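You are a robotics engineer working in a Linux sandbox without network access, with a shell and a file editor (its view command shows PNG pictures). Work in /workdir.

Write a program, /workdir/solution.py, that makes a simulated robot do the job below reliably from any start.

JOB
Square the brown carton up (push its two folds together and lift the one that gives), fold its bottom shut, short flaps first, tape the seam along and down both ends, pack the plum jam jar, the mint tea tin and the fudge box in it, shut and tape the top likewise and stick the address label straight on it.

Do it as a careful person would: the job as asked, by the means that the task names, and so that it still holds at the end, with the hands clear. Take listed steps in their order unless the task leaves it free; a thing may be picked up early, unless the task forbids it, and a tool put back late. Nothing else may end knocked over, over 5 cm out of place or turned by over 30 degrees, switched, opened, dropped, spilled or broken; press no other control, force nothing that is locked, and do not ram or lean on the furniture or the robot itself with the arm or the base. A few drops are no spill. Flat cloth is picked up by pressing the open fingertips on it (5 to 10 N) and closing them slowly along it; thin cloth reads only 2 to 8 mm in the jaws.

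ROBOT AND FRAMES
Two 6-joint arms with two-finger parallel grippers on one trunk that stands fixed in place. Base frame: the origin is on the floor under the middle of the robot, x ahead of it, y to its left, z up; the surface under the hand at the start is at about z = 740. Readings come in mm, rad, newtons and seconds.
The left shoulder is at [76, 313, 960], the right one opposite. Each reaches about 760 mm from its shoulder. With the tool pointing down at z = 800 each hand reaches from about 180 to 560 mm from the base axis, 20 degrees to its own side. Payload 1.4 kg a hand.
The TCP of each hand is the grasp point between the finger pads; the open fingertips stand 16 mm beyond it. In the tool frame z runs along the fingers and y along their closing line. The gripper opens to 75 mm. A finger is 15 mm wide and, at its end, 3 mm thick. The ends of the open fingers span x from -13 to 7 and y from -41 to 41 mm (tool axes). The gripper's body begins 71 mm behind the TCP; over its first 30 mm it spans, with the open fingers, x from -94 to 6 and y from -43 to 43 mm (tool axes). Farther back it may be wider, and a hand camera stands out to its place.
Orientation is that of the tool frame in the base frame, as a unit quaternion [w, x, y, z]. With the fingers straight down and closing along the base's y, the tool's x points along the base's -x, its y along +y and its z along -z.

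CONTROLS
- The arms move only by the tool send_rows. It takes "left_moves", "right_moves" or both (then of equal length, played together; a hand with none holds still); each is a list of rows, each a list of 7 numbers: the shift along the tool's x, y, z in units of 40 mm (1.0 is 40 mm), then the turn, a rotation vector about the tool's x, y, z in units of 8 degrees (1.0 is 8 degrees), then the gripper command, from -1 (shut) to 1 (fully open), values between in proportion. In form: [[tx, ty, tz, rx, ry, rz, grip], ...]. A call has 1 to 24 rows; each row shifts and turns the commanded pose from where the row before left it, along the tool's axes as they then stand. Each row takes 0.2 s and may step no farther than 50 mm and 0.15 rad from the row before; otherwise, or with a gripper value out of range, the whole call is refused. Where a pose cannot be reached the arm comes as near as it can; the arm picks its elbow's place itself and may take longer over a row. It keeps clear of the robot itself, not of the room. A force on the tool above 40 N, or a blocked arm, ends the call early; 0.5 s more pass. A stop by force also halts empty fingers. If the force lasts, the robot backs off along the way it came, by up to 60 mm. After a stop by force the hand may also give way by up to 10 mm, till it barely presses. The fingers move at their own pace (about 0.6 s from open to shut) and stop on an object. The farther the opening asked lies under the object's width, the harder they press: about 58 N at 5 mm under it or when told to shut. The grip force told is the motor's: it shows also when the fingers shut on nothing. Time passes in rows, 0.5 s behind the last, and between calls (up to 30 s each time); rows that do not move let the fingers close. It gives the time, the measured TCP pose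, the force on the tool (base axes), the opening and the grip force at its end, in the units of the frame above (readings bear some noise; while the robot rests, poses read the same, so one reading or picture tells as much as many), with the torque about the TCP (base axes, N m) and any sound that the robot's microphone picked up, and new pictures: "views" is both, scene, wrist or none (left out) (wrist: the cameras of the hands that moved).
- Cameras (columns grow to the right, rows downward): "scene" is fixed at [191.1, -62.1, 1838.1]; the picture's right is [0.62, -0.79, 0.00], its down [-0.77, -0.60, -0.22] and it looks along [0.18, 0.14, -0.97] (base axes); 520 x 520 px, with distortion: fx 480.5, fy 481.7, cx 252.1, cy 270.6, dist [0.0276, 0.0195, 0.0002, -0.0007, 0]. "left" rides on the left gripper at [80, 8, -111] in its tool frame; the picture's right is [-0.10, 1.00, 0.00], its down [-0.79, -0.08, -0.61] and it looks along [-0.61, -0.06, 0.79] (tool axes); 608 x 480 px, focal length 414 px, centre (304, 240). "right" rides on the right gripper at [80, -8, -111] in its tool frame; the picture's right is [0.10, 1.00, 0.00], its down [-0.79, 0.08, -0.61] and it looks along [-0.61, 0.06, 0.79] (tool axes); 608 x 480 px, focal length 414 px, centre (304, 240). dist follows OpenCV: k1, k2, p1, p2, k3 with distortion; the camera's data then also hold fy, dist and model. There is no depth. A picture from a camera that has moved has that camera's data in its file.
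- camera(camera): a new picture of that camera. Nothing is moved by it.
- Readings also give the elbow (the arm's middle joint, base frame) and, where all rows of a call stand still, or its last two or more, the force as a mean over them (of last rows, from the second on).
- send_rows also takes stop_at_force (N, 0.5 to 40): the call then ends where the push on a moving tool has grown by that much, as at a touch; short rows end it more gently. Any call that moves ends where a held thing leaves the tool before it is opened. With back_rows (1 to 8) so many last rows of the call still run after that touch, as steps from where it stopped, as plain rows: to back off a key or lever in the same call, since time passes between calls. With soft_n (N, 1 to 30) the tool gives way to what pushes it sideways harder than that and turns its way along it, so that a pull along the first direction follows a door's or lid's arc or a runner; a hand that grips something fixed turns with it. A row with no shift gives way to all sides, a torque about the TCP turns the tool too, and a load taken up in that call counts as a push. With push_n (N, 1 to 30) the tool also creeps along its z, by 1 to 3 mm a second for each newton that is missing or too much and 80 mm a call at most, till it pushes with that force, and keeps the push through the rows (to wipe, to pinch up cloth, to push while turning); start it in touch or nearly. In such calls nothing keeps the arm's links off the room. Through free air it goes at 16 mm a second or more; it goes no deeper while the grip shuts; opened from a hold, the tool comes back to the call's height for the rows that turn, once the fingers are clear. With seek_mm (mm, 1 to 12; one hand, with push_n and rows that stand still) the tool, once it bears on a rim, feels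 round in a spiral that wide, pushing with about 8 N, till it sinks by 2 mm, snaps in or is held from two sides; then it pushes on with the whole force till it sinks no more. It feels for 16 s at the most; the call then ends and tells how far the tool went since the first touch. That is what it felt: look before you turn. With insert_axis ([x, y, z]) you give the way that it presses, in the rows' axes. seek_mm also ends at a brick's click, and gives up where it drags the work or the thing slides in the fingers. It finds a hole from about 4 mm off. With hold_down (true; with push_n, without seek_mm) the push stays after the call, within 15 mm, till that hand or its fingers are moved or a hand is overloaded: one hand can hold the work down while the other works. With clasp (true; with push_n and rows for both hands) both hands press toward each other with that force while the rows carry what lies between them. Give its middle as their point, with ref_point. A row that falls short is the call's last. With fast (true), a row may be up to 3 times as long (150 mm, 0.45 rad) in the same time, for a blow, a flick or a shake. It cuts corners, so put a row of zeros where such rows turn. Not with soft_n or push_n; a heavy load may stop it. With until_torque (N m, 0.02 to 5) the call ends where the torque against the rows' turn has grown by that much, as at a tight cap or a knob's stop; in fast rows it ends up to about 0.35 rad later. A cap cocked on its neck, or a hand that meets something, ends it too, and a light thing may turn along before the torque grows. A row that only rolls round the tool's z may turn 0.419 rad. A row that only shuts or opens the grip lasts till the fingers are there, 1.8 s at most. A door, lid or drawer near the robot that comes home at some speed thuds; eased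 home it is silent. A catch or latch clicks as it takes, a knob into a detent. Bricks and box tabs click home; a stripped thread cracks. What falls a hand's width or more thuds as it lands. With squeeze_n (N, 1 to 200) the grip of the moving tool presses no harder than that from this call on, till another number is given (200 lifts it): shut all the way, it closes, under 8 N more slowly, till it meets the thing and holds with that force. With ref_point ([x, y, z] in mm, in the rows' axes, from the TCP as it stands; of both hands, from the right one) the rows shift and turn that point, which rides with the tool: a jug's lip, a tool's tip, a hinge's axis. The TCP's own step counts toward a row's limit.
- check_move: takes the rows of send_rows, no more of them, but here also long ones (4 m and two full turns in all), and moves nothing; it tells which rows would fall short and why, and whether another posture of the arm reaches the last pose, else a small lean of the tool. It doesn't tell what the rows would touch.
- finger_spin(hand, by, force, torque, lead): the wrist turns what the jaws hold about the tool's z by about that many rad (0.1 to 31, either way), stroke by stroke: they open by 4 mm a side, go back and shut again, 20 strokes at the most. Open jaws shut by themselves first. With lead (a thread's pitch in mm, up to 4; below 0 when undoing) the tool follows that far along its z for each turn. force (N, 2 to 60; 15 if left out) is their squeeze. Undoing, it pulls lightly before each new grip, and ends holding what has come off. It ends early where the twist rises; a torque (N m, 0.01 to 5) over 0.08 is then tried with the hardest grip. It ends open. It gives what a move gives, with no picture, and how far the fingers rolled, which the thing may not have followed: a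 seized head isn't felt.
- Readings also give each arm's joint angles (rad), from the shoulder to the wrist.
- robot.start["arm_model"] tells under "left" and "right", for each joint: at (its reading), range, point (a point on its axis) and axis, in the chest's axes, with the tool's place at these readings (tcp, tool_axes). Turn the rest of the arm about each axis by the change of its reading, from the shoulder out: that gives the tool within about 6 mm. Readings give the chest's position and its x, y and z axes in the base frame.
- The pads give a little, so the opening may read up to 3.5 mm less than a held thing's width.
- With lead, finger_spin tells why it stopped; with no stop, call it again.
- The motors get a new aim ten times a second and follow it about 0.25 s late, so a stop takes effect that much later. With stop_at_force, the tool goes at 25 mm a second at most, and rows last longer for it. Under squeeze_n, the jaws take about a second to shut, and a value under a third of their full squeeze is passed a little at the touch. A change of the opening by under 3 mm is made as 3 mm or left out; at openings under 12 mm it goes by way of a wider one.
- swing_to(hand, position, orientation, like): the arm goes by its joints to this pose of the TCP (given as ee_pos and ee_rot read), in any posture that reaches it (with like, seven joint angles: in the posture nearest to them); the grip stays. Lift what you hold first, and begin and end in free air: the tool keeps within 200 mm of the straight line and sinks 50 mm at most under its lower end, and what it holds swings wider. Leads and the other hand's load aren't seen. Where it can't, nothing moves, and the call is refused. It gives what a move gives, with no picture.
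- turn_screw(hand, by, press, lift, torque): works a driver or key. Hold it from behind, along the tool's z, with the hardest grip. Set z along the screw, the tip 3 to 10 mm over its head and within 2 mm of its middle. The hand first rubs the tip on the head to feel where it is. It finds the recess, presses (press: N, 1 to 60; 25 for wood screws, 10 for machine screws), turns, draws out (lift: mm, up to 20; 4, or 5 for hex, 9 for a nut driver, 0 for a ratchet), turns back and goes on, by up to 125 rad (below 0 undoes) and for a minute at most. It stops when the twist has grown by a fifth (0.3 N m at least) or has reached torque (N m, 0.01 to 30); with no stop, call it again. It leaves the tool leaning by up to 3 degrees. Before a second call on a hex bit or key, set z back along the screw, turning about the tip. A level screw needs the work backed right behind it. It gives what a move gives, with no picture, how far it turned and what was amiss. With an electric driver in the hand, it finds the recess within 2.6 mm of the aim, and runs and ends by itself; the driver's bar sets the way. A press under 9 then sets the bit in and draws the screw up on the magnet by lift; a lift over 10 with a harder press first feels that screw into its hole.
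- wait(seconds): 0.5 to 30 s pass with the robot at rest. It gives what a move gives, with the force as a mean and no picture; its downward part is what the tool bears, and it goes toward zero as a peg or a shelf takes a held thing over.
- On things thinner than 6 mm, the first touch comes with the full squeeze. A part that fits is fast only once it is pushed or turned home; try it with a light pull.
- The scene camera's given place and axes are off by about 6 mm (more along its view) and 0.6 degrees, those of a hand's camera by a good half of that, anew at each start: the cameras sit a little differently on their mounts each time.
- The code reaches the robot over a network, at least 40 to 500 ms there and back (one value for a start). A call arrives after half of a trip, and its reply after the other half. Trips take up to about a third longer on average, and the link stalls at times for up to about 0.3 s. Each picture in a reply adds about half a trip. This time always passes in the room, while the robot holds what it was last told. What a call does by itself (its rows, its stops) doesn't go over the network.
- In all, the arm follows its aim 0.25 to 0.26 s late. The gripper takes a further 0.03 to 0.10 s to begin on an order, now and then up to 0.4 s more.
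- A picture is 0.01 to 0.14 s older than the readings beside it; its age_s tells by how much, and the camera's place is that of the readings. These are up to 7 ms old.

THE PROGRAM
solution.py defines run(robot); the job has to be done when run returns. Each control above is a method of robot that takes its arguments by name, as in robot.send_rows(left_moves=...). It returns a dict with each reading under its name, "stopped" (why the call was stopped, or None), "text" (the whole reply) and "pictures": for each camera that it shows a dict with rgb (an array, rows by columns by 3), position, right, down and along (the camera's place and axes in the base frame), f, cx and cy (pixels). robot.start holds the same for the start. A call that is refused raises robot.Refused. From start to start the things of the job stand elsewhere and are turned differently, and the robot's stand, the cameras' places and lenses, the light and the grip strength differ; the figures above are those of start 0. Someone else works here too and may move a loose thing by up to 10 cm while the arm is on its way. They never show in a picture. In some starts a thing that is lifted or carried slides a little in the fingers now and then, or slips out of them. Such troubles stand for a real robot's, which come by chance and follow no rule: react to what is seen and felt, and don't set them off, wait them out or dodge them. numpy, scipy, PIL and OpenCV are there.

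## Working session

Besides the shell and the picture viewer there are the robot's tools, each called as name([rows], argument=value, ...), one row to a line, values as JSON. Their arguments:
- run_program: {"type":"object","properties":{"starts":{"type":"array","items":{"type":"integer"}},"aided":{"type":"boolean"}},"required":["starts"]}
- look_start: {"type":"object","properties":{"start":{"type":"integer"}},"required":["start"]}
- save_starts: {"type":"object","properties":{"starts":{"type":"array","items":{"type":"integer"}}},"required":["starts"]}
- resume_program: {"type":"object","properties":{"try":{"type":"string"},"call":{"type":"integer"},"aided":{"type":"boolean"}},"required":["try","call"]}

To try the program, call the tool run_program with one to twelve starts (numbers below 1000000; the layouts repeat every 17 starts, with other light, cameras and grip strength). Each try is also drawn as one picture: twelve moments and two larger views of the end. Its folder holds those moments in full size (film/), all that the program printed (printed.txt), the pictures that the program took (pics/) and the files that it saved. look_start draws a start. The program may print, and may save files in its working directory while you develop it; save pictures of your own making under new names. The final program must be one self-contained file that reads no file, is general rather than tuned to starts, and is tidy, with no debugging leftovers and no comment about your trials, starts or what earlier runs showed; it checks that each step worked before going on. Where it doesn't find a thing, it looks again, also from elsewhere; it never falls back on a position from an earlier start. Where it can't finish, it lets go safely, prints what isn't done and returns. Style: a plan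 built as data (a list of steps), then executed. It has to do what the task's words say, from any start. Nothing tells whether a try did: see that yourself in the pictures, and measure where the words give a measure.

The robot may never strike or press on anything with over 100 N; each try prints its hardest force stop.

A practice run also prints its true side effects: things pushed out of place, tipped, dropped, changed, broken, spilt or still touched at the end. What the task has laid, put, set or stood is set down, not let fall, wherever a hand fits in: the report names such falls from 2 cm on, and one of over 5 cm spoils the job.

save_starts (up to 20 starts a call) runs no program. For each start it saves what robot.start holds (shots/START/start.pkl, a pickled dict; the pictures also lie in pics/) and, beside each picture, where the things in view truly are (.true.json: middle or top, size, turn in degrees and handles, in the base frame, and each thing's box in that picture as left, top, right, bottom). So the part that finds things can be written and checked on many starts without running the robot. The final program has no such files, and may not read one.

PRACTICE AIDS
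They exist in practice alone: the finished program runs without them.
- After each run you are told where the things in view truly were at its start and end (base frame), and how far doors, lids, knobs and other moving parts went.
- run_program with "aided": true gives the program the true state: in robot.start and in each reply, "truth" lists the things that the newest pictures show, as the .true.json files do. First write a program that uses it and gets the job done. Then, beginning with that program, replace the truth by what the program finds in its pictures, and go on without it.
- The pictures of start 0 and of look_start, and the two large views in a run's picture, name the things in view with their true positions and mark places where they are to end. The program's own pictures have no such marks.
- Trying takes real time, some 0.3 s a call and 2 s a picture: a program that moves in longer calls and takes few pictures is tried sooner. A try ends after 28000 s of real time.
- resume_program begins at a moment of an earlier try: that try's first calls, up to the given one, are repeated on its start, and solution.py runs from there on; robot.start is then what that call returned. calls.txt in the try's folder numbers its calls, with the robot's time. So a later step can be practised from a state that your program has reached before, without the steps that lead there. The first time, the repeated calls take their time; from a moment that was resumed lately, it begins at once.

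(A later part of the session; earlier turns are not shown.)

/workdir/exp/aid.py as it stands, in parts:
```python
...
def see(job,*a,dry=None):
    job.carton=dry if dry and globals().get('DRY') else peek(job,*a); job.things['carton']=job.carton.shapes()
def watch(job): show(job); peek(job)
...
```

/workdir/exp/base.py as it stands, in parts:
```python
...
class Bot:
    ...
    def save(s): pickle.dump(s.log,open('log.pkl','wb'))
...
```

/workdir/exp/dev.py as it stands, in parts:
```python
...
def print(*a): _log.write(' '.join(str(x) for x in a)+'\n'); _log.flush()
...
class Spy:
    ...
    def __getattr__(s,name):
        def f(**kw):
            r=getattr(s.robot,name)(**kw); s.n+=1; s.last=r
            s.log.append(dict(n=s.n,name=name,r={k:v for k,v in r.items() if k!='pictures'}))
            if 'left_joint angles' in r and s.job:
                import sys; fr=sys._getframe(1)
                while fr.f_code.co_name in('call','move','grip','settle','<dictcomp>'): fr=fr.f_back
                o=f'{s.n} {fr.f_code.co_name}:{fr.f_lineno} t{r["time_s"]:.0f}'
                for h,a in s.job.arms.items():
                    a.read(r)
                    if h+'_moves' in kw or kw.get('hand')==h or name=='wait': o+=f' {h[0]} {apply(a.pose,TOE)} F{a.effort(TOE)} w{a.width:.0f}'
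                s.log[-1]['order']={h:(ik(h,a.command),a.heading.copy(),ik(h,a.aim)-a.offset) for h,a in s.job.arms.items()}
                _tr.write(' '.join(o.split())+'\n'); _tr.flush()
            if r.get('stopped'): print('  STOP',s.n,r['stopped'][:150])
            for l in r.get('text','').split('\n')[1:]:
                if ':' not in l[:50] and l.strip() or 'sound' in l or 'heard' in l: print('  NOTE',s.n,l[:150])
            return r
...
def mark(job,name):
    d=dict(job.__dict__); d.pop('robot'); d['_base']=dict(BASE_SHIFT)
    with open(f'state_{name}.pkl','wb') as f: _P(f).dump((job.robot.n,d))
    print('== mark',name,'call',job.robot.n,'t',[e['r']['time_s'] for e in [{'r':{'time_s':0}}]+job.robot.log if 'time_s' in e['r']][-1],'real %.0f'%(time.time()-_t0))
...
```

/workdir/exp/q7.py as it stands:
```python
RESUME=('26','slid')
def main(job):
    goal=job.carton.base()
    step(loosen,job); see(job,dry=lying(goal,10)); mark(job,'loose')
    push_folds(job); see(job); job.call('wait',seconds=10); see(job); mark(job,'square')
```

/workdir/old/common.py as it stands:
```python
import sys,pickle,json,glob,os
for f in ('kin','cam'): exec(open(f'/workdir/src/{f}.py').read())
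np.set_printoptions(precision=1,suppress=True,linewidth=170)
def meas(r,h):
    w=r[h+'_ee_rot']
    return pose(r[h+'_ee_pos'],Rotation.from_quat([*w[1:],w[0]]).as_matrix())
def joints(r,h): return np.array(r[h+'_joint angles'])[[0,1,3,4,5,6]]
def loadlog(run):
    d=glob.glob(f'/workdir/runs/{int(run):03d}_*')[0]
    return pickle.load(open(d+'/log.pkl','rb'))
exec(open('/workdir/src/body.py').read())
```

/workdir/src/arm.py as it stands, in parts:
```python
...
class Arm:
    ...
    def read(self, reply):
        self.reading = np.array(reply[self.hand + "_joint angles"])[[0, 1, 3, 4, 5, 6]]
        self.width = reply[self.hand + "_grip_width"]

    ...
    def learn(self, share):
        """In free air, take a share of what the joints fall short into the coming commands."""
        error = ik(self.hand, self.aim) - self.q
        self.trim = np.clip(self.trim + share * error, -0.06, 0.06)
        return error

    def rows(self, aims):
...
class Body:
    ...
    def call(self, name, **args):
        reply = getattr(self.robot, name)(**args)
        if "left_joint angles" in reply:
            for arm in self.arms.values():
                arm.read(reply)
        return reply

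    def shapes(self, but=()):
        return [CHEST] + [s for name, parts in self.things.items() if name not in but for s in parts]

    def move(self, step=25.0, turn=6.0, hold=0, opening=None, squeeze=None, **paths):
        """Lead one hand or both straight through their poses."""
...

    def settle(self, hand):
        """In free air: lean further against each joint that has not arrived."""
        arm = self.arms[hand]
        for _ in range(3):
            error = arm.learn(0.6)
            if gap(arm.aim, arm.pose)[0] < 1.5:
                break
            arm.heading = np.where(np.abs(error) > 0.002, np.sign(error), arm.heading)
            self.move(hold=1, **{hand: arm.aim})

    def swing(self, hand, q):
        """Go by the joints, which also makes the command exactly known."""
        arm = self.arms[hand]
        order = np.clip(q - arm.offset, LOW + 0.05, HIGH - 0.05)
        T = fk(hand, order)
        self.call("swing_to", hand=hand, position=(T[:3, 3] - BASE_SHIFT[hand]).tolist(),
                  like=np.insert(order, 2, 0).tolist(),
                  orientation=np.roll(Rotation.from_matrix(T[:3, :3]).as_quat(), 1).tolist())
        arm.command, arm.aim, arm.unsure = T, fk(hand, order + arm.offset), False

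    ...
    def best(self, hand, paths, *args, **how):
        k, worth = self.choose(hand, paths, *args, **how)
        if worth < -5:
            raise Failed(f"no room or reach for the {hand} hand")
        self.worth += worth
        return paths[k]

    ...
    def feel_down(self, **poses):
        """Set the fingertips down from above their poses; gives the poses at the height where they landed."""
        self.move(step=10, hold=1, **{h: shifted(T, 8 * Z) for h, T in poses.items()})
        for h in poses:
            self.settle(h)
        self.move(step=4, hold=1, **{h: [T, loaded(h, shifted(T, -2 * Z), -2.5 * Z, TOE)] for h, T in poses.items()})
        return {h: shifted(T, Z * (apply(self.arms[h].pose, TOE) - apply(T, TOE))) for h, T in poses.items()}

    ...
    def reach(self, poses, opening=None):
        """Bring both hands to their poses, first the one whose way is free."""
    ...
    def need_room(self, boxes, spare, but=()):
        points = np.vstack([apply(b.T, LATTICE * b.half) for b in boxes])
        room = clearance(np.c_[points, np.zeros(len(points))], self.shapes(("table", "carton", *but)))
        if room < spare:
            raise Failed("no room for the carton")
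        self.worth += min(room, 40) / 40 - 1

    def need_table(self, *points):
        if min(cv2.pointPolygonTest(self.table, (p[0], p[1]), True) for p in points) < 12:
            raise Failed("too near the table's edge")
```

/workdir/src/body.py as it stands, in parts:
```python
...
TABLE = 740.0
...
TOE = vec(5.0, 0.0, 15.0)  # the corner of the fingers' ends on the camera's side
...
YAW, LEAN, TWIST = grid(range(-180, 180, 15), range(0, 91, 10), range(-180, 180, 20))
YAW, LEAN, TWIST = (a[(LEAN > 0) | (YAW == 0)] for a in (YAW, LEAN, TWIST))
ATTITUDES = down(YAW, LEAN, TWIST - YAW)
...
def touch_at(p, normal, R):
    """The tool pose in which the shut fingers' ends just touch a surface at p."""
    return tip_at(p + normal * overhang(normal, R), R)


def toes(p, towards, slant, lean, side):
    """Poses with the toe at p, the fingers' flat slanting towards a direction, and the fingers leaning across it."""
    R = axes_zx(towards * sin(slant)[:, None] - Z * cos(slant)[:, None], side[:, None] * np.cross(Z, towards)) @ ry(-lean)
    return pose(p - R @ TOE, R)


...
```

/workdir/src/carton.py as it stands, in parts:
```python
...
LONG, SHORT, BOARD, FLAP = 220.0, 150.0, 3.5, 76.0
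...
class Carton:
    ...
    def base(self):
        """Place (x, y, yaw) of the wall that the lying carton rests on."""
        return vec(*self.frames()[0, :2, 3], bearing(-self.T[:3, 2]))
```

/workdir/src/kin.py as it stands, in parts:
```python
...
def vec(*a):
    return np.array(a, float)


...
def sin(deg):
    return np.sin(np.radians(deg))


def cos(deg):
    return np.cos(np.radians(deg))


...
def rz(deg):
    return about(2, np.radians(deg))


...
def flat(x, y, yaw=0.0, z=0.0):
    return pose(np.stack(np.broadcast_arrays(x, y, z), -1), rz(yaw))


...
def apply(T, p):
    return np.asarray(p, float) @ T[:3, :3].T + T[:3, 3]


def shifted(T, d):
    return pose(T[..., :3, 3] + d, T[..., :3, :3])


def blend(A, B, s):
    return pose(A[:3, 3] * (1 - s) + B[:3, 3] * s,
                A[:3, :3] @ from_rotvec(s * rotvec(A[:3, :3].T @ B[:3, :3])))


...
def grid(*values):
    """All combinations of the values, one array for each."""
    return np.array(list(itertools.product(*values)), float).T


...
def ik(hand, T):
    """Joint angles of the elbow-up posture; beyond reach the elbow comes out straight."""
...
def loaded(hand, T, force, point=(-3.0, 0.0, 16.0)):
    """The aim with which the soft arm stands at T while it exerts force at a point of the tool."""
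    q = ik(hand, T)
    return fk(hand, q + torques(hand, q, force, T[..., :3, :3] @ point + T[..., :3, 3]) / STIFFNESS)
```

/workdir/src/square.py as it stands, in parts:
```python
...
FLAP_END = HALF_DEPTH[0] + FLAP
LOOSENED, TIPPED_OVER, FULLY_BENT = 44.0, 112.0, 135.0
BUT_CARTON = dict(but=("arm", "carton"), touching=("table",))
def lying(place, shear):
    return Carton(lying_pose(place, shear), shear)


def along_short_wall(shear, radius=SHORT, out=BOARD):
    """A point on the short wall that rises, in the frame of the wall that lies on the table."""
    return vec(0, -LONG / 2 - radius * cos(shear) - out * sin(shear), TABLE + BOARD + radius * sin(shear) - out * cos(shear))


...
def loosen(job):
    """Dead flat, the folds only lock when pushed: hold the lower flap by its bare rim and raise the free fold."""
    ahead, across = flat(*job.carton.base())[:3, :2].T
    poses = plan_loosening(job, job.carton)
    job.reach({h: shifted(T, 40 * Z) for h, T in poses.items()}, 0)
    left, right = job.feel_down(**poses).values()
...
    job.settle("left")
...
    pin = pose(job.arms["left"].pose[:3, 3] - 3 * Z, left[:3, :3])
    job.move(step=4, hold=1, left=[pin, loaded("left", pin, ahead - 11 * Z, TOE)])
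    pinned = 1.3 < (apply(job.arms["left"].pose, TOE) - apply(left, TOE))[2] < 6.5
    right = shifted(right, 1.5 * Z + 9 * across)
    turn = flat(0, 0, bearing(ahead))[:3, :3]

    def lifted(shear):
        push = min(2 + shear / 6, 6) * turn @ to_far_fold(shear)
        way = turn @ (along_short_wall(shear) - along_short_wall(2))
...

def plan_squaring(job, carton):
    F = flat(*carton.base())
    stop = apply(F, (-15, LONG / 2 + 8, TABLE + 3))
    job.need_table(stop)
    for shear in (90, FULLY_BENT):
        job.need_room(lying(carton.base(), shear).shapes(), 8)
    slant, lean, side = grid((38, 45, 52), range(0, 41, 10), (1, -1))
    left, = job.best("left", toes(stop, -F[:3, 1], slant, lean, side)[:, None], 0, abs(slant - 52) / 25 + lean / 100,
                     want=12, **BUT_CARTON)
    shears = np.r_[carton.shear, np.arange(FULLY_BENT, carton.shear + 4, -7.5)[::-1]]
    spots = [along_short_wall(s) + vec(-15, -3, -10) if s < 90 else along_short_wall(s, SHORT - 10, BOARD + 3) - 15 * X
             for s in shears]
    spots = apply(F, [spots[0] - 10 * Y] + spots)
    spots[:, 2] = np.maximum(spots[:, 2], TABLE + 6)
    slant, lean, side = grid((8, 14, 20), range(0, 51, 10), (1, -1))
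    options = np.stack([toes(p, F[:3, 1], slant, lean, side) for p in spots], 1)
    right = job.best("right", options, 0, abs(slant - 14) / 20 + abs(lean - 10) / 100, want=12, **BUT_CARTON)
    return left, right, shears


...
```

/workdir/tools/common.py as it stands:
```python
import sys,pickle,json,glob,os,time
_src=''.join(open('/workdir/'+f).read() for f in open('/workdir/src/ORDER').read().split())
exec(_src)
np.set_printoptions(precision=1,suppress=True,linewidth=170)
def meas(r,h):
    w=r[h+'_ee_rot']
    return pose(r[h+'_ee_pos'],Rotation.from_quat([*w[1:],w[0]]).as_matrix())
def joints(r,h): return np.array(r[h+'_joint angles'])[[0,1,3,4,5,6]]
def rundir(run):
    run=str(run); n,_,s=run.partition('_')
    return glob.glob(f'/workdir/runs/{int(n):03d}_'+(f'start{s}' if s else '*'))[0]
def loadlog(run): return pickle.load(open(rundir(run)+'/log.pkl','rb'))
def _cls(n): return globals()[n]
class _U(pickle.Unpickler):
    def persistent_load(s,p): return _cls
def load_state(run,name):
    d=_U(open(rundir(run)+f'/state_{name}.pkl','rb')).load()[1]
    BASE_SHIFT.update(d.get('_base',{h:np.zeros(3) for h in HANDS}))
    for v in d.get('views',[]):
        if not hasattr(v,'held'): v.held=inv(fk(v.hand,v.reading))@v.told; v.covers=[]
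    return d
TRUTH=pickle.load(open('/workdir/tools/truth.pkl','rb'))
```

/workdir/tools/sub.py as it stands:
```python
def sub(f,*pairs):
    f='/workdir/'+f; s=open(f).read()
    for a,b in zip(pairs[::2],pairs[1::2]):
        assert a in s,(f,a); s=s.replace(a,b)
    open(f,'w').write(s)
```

```bash
cd /workdir && python3 - <<'E'
exec(open('tools/sub.py').read())
s=open('src/arm.py').read()
a=s.index('    def settle('); b=s.index('    def swing(')
s=s[:a]+'''    def ease(self, **goals):
        """In free air, go in stages, each of which makes up for what the one before fell short."""
        starts = {h: self.arms[h].aim for h in goals}
        for share in (0.45, 0.75, 1):
            self.move(step=10, hold=1, **{h: blend(starts[h], T, share) for h, T in goals.items()})
            for h in goals:
                self.arms[h].learn(0.7)

'''+s[b:]
open('src/arm.py','w').write(s)
sub('src/arm.py','''        self.move(step=10, hold=1, **{h: shifted(T, 8 * Z) for h, T in poses.items()})
        for h in poses:
            self.settle(h)
''','''        self.ease(**{h: shifted(T, 8 * Z) for h, T in poses.items()})
''','''        error = ik(self.hand, self.aim) - self.q
        self.trim = np.clip(self.trim + share * error, -0.06, 0.06)
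        return error
''','''        self.trim = np.clip(self.trim + share * (ik(self.hand, self.aim) - self.q), -0.06, 0.06)
''')
sub('exp/dev.py',"'settle',","'ease',")
s=open('src/square.py').read()
s=s[:s.index('def plan_squaring')]+'''def plan_bending(job, carton, shear):
    """The right hand's way with the free fold as the carton is bent to that shear, and the shears on it."""
    F = flat(*carton.base())
    shears = np.linspace(carton.shear, shear, int(shear - carton.shear) // 7 + 2)
    for s in shears[::-5]:
        job.need_room(lying(carton.base(), s).shapes(), 8)
    spots = [along_short_wall(s) + vec(-15, -3, -12) if s < 90 else along_short_wall(s, SHORT - 12, BOARD + 3) - 15 * X
             for s in shears]
    spots = apply(F, [spots[0] - 10 * Y] + spots)
    spots[:, 2] = np.maximum(spots[:, 2], TABLE + 6)
    slant, lean, side = grid((8, 14, 20), range(0, 51, 10), (1, -1))
    options = np.stack([toes(p, F[:3, 1], slant, lean, side) for p in spots], 1)
    return job.best("right", options, 0, abs(slant - 14) / 20 + abs(lean - 10) / 100, want=12, **BUT_CARTON), shears


def bend(job, left, press, right, shears, seconds):
    """While the left hand holds, the right one pushes the free fold along its arc, and lets it back."""
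    turn = rz(job.carton.base()[2])
    job.reach(dict(right=shifted(right[0], 45 * Z)), 0)
    job.ease(right=right[0])
    dips = np.interp(shears, (0, 90, FULLY_BENT), (-4, 27, 65))
    sizes = np.interp(shears, (shears[0], shears[0] + 25, 100, 125, FULLY_BENT), (2, 6.5, 5.5, 6, 10))
    pushes = [size * turn @ vec(0, cos(dip), -sin(dip)) for size, dip in zip(sizes, dips)]
    job.move(step=7, hold=1, right=[loaded("right", shifted(T, 4 * turn @ Y), f, TOE) for T, f in zip(right[1:], pushes)],
             left=[loaded("left", left, -press * Z - f * vec(0.6, 0.6, 0), TOE) for f in pushes])
    job.watch()
    job.call("wait", seconds=seconds)
    back = right[1:][shears > shears[-1] - 62][::-1]
    job.move(step=8, right=[*back, shifted(back[-1], 45 * Z - 15 * turn @ Y)])
    job.move(step=10, left=[left, shifted(left, -15 * left[:3, 2] + 5 * Z), shifted(left, -70 * left[:3, 2])])


def plan_pushing(job, carton):
    F = flat(*carton.base())
    stop = apply(F, (-15, LONG / 2 + 8, TABLE + 3))
    job.need_table(stop)
    slant, lean, side = grid((30, 38, 46), range(0, 41, 10), (1, -1))
    left, = job.best("left", toes(stop, -F[:3, 1], slant, lean, side)[:, None], 0, abs(slant - 42) / 25 + lean / 100,
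                     want=12, **BUT_CARTON)
    return left, *plan_bending(job, carton, PAST_SQUARE)


def push_folds(job):
    """One hand stops a fold; the other pushes the opposite fold towards it and lifts it till the carton is square."""
    left, *way = plan_pushing(job, job.carton)
    job.reach(dict(left=shifted(left, 40 * Z)), 0)
    left = job.feel_down(left=left)["left"]
    job.move(step=8, left=loaded("left", left, -9 * Z, TOE))
    bend(job, left, 9, *way, 3)


def plan_setting(job, carton):
    place = carton.base()
    depth, k = grid((15, 28, 40), range(len(ATTITUDES)))
    R = ATTITUDES[k.astype(int)]
    spots = apply(flat(*place), np.c_[depth - FLAP_END, 0 * k + 15, 0 * k + TABLE + BOARD])
    touch = touch_at(spots, Z, R)
    options = np.stack([shifted(touch, 25 * Z - 60 * R[:, :, 2]), shifted(touch, 20 * Z), touch], 1)
    walls = [lying(place, s).shapes(but=(0, 4)) for s in (carton.shear, carton.shear, FULLY_BENT)]
    walls[2] += walls[0]
    left = job.best("left", options, 0, (40 - depth) / 40 + LEAN[k.astype(int)] / 80, want=12, also=walls, **BUT_CARTON)
    return left, *plan_bending(job, carton, FULLY_BENT)


def set_square(job):
    """The creases spring back, so hold the carton down from inside and bend it well past square."""
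    left, *way = plan_setting(job, job.carton)
    job.reach(dict(left=left[0]), 0)
    job.move(step=10, left=[left[1], left[2], loaded("left", left[2], -13 * Z)])
    bend(job, left[2], 13, *way, 15)
'''
open('src/square.py','w').write(s)
sub('src/square.py','LOOSENED, TIPPED_OVER, FULLY_BENT = 44.0, 112.0, 135.0','LOOSENED, PAST_SQUARE, FULLY_BENT = 44.0, 104.0, 135.0',
'''    job.move(step=4, hold=1, left=shifted(left, 6 * Z), right=shifted(right, 1.5 * Z))
    job.settle("left")
    job.move(step=3, hold=1, left=shifted(left, 6 * Z + 15 * ahead))
''','''    job.move(step=6, left=[shifted(left, 6 * Z), shifted(left, 6 * Z - 18 * ahead)], right=[shifted(right, 2 * Z)] * 2)
    job.ease(left=shifted(left, 6 * Z + 3 * ahead))
    job.move(step=3, hold=1, left=shifted(left, 6 * Z + 15 * ahead))
''')
sub('exp/q7.py',"    push_folds(job); see(job); job.call('wait',seconds=10); see(job); mark(job,'square')","    push_folds(job); see(job,dry=lying(goal,55)); mark(job,'pushed')\n    set_square(job); see(job); job.call('wait',seconds=10); see(job); mark(job,'square')")
E
tools/b exp/q7.py
```

```text
resume 026_start10 call 71
# dry loosen the fingertip missed the lower flap's rim
```

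resume_program(try="026_start10", call=71, aided=true)

```text
start 10: the program ran to its end; ended at 251 s after 53 calls; force stops 0; side effects: none; picture: runs/029_start10/film.png
truly, at the start (base frame, mm): brown carton middle [449.0, 54.0, 742.0], turned -93.0 degrees; plum jam jar middle [568.0, 406.0, 778.0], turned -66.0 degrees; brown carton inside top [404.0, 57.0, 818.0], turned -93.0 degrees; mint tea tin middle [611.0, 310.0, 779.0], turned -66.0 degrees; fudge box middle [513.0, 320.0, 764.0], turned -64.0 degrees; address label middle [485.0, -311.0, 815.0], turned -96.0 degrees; brown carton back bottom flap middle [352.0, -91.0, 751.0], turned to 0.0 degrees (shut 90.0, open 0.0); brown carton back wall middle [441.0, -95.0, 751.0], turned to 178.0 degrees (shut 90.0, open 0.0); brown carton front bottom flap middle [360.0, 59.0, 742.0], turned to 0.0 degrees (shut 90.0, open 0.0); brown carton left bottom flap middle [366.0, 94.0, 748.0], turned to 0.0 degrees (shut 90.0, open 0.0); brown carton left wall middle [451.0, 89.0, 748.0], turned to 2.0 degrees (shut 90.0, open 0.0); brown carton back top flap middle [530.0, -100.0, 751.0], turned to 0.0 degrees (shut 90.0, open 0.0); brown carton front top flap middle [538.0, 50.0, 742.0], turned to 0.0 degrees (shut 90.0, open 0.0); brown carton left top flap middle [536.0, 85.0, 748.0], turned to 0.0 degrees (shut 90.0, open 0.0); label feeder middle [511.0, -314.0, 777.0], turned -96.0 degrees
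truly, at the end (base frame, mm): brown carton middle [439.0, 56.0, 742.0], turned -98.0 degrees; plum jam jar middle [568.0, 406.0, 778.0], turned -66.0 degrees; brown carton inside top [394.0, 62.0, 819.0], turned -98.0 degrees; mint tea tin middle [611.0, 310.0, 779.0], turned -66.0 degrees; fudge box middle [513.0, 320.0, 764.0], turned -64.0 degrees; address label middle [485.0, -311.0, 815.0], turned -96.0 degrees; brown carton front bottom flap middle [351.0, 68.0, 742.0], turned to -0.0 degrees (shut 90.0, open 0.0); brown carton left bottom flap middle [370.0, 181.0, 819.0], turned to 1.0 degrees (shut 90.0, open 0.0); brown carton back bottom flap middle [352.0, 75.0, 895.0], turned to 0.0 degrees (shut 90.0, open 0.0); brown carton right wall middle [424.0, -51.0, 819.0], turned to 92.5 degrees (shut 90.0, open 0.0); brown carton right bottom flap middle [340.0, -40.0, 819.0], turned to -0.0 degrees (shut 90.0, open 0.0); brown carton right top flap middle [508.0, -63.0, 819.0], turned to -0.0 degrees (shut 90.0, open 0.0); brown carton back wall middle [440.0, 63.0, 895.0], turned to 87.5 degrees (shut 90.0, open 0.0); brown carton left wall middle [454.0, 170.0, 819.0], turned to 92.5 degrees (shut 90.0, open 0.0); brown carton back top flap middle [528.0, 50.0, 895.0], turned to 0.0 degrees (shut 90.0, open 0.0); brown carton left top flap middle [538.0, 158.0, 819.0], turned to 1.4 degrees (shut 90.0, open 0.0)
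truly, parts that move: brown carton back bottom flap turns from 90 (shut) to 0 (open) degrees: 0 at the start, 0 to 0 on the way, 0 at the end; brown carton back wall turns from 90 (shut) to 0 (open) degrees: 178 at the start, 45 to 178 on the way, 87.5 at the end; brown carton front bottom flap turns from 90 (shut) to 0 (open) degrees: 0 at the start, 0 to 0.3 on the way, -0 at the end; brown carton left bottom flap turns from 90 (shut) to 0 (open) degrees: 0 at the start, 0 to 2.4 on the way, 1 at the end; brown carton left wall turns from 90 (shut) to 0 (open) degrees: 2 at the start, 2 to 135 on the way, 92.5 at the end; brown carton back top flap turns from 90 (shut) to 0 (open) degrees: 0 at the start, 0 to 0 on the way, 0 at the end; brown carton front top flap turns from 90 (shut) to 0 (open) degrees: 0 at the start, 0 to 0.6 on the way, 0.5 at the end; brown carton left top flap turns from 90 (shut) to 0 (open) degrees: 0 at the start, 0 to 1.7 on the way, 1.4 at the end
```

```bash
cd /workdir && cat $(tools/last)/out.txt $(tools/last)/trace.txt
```

```text
   89 T [428.9 -20.7 765.2] z [-99.  12.   0.] x [-12. -99.   0.] sh 16.2 fl [0 0 0 1 0 0 0 0]
== mark loose call 89 t 142.6 real 40
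   101 l tip [443.9 168.1 741.7] e [ 5.3 -3.8 27.2] [-3.8  0.5  1.5] F [ 0.1 -2.8 -9.4] w 0.0
   101 r tip [420.5 -23.9 875.3] e [ -1.9 -15.5  -1.6] [-2.7  1.  -0.8] F [ 0.5  3.2 -2.1] w 0.0
   102 T [439.6  73.5 818. ] z [-99.  15.  -0.] x [-15. -99.  -1.] sh 104.7 fl [0 0 0 1 0 0 0 1]
   107 T [431.4   9.5 802.4] z [-99.  14.  -0.] x [-14. -99.  -0.] sh 51.19999999999999 fl [0 0 0 1 0 0 0 1]
== mark pushed call 107 t 186.3 real 89
   116 l tip [324.5  85.1 746. ] e [ 42.3 -20.9  37.4] [ -4.2 -12.1   1.9] F [  4.   -3.6 -18.3] w 0.0
   116 r tip [426.5  39.3 842.5] e [ 6.  -9.9 23.2] [ 0.3 -0.8 -0.1] F [ 1.   4.4 -9.6] w 0.0
   117 T [445.4 108.6 796.6] z [-99.  14.   0.] x [-14. -99.   0.] sh 135.0 fl [0 0 0 1 0 0 0 1]
   122 T [439.1  59.5 818.9] z [-99.  14.  -0.] x [-14. -99.   0.] sh 92.5 fl [0 0 0 1 0 0 0 1]
   124 T [439.1  59.5 818.9] z [-99.  14.  -0.] x [-14. -99.   0.] sh 92.5 fl [0 0 0 1 0 0 0 1]
== mark square call 124 t 251.1 real 167
72 travel:603 t108 l [295.7 53. 782.3] F[-0. 0.3 0.4] w0
73 travel:603 t112 r [ 375.6 -213.7 780.8] F[-1.3 -0.9 0.8] w0
74 feel_down:659 t113 l [294.1 54.2 767.3] F[ 0.5 -0.1 -0.5] w0 r [ 381.1 -216.6 768.5] F[ 0.3 0.7 -0.1] w0
75 feel_down:659 t114 l [295.4 54.4 758.3] F[ 0.4 -0.2 -0.3] w0 r [ 380.1 -215.3 761. ] F[ 0.1 0.4 -0.1] w0
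76 feel_down:659 t115 l [297. 52.6 750.6] F[-1.1 1.1 1.8] w0 r [ 378.3 -215.9 750.1] F[ 0.8 1.1 -1. ] w0
77 feel_down:660 t118 l [296. 54.2 743.8] F[ 3.5 -2.7 -9.2] w0 r [ 379.1 -214.6 743.3] F[ 3.1 2.6 -6.6] w0
78 loosen:1041 t120 l [281.5 58. 750.3] F[-0.4 -0.2 0.7] w0 r [ 377.2 -212.5 747.8] F[ 2.4 1.5 -3. ] w0
79 loosen:1042 t121 l [292.4 56.1 751.5] F[-0.2 -0.5 -0.1] w0
80 loosen:1042 t122 l [297.3 52.5 751.3] F[-0.2 -0.1 0.2] w0
81 loosen:1042 t123 l [299.8 53. 749.8] F[ 0.2 -0.2 -0.9] w0
82 loosen:1043 t124 l [310.1 52.1 748.3] F[-0.4 0.8 1.2] w0
83 loosen:1045 t129 l [309.6 54.7 745.5] F[ 1.8 -0.8 -13.1] w0
84 loosen:1056 t130 r [ 376.1 -204.8 744.6] F[ 2.7 2. -3.1] w0
85 loosen:1058 t136 l [309.4 51.3 746.2] F[ 1.7 -3.7 -12.9] w0 r [ 386.2 -160.1 849.4] F[-0.9 3.1 0.4] w0
86 loosen:1058 t137 l [309.4 51.3 746.2] F[ 1.7 -3.7 -12.9] w0 r [ 385.9 -160.1 849.1] F[-0.8 3.1 0.4] w0
87 loosen:1059 t139 l [311.2 53.4 746.3] F[ 1.1 -2.7 -11.6] w0 r [ 375.5 -186.4 783.3] F[-0. -0.2 0.5] w0
88 loosen:1060 t143 l [285.3 56.4 795.4] F[ 0.4 -0.5 -0.7] w0 r [ 376.3 -212.4 806.1] F[ 1.2 -0.1 -0.3] w0
90 travel:603 t148 l [437.7 171. 784.5] F[ 0.7 -0.7 -0.2] w0
91 feel_down:659 t149 l [436.9 170.8 766.3] F[ 0.2 -0.1 0.7] w0
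92 feel_down:659 t150 l [438.1 171.1 758.9] F[-0.4 -0.2 0.1] w0
93 feel_down:659 t151 l [433.2 171. 747.5] F[ 0.2 -0. 0.3] w0
94 feel_down:660 t153 l [437.2 170.3 743.2] F[ 0.1 -0.4 -3.1] w0
95 push_folds:1113 t154 l [436.5 171.6 742. ] F[ 0. -0.3 -8.8] w0
96 travel:603 t157 r [ 386.3 -209.6 816.2] F[ 0.4 -0.7 -0.7] w0
97 bend:1085 t158 r [ 387.8 -211.5 795.1] F[ 0. -0.4 0.8] w0
98 bend:1085 t159 r [ 390.6 -212.1 781.8] F[ 0. -0.2 0.2] w0
99 bend:1085 t161 r [ 388.8 -212.6 769.8] F[ 0.2 -0.1 0.8] w0
100 bend:1089 t166 l [436.1 168.8 743.1] F[-0.2 -3.5 -9.1] w0 r [ 402.9 -136.9 855.6] F[ 0.8 4.9 -3.6] w0
101 bend:1089 t171 l [436.1 169.7 742.5] F[-0.2 -2.7 -9.3] w0 r [412.6 -22.8 875. ] F[ 0.4 3.2 -2.2] w0
103 bend:1092 t175 l [436.5 169.4 742.6] F[-0.3 -2.7 -9.3] w0 r [412.8 -23.1 874.9] F[ 0.4 3.2 -2.1] w0
104 bend:1094 t180 r [ 399.7 -145. 854.2] F[ 0. 0.2 -0.6] w0
105 bend:1094 t183 r [ 394.2 -186. 875.9] F[ 0.1 0.1 -0.3] w0
106 bend:1095 t186 l [445.2 210.5 798.8] F[-0.2 0.3 -0.7] w0
108 travel:603 t193 l [302.5 127.4 814.9] F[-1.9 1.1 3.3] w0
109 travel:603 t194 l [296.6 110.4 817.8] F[-2.1 1.5 3.4] w0
110 set_square:1134 t198 l [326.8 97. 744.7] F[ 1.5 0.1 -14.1] w0
111 travel:603 t199 r [ 392. -160.8 889.2] F[0. 0. 0.] w0
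112 bend:1085 t201 r [ 394.5 -159.3 872.1] F[-0.1 0.1 -0.2] w0
113 bend:1085 t202 r [ 393.6 -159.6 858.5] F[-0.1 0.1 -0.2] w0
114 bend:1085 t203 r [ 391.8 -159.7 846.5] F[ 0.2 0.1 -0.2] w0
115 bend:1089 t208 l [326.2 93.4 745.2] F[ 3.5 -3.7 -16.9] w0 r [409.8 -34. 879.7] F[-0. 0.9 -0.2] w0
116 bend:1089 t213 l [325.9 92.9 745. ] F[ 3.7 -2.9 -17.6] w0 r [418.5 40.5 842.2] F[ 0.7 4.5 -9.6] w0
118 bend:1092 t229 l [326.1 93.2 745.1] F[ 3.7 -2.9 -17.8] w0 r [418.7 41. 842.2] F[ 0.7 4.4 -9.3] w0
119 bend:1094 t234 r [407.5 -61.7 878. ] F[-0. -0.2 -0. ] w0
120 bend:1094 t237 r [ 401.8 -101.7 920.7] F[-0. 0.2 -0.4] w0
121 bend:1095 t240 l [292. 114.2 800.7] F[-0.2 0.6 0.5] w0
123 main:1261 t251 l [291.3 114.5 801.3] F[ 1.2 0.2 -1. ] w0 r [ 402.3 -101.3 921.6] F[-0. 0.2 -0.8] w0
```

```bash
cd /workdir && cat > /tmp/a.py <<'E'
exec(open('/workdir/tools/common.py').read())
from PIL import Image
d=load_state(19,'survey'); V=d['views']; t=d['t0']
print({k:v for k,v in t['blue tape gun'].items() if k!='box'})
W=Image.new('RGB',(1216,960))
for i,k in enumerate((10,11,19,15)): W.paste(Image.fromarray(V[k].rgb[::-1,::-1].copy()).point(lambda v:255*(v/255)**0.75),(608*(i%2),480*(i//2)))
W.save('/tmp/m.png')
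E
python3 /tmp/a.py; ls old exp
```

```text
{'name': 'blue tape gun', 'centre': [473.0, -493.0, 769.0], 'size': [307.0, 125.0, 58.0], 'yaw': 1.0, 'tilt': 0, 'foot_top_z': [740.0, 798.0], 'handles': [[380.0, -511.0, 769.0]]}
exp:
aid.py
base.py
c1.py
dev.py
e1.py
e2.py
e3.py
e4.py
e5.py
e6.py
e7.py
e8.py
e9.py
f1.py
q1.py
q2.py
q3.py
q4.py
q5.py
q6.py
q7.py
s1.py

old:
common.py
exp
src
```

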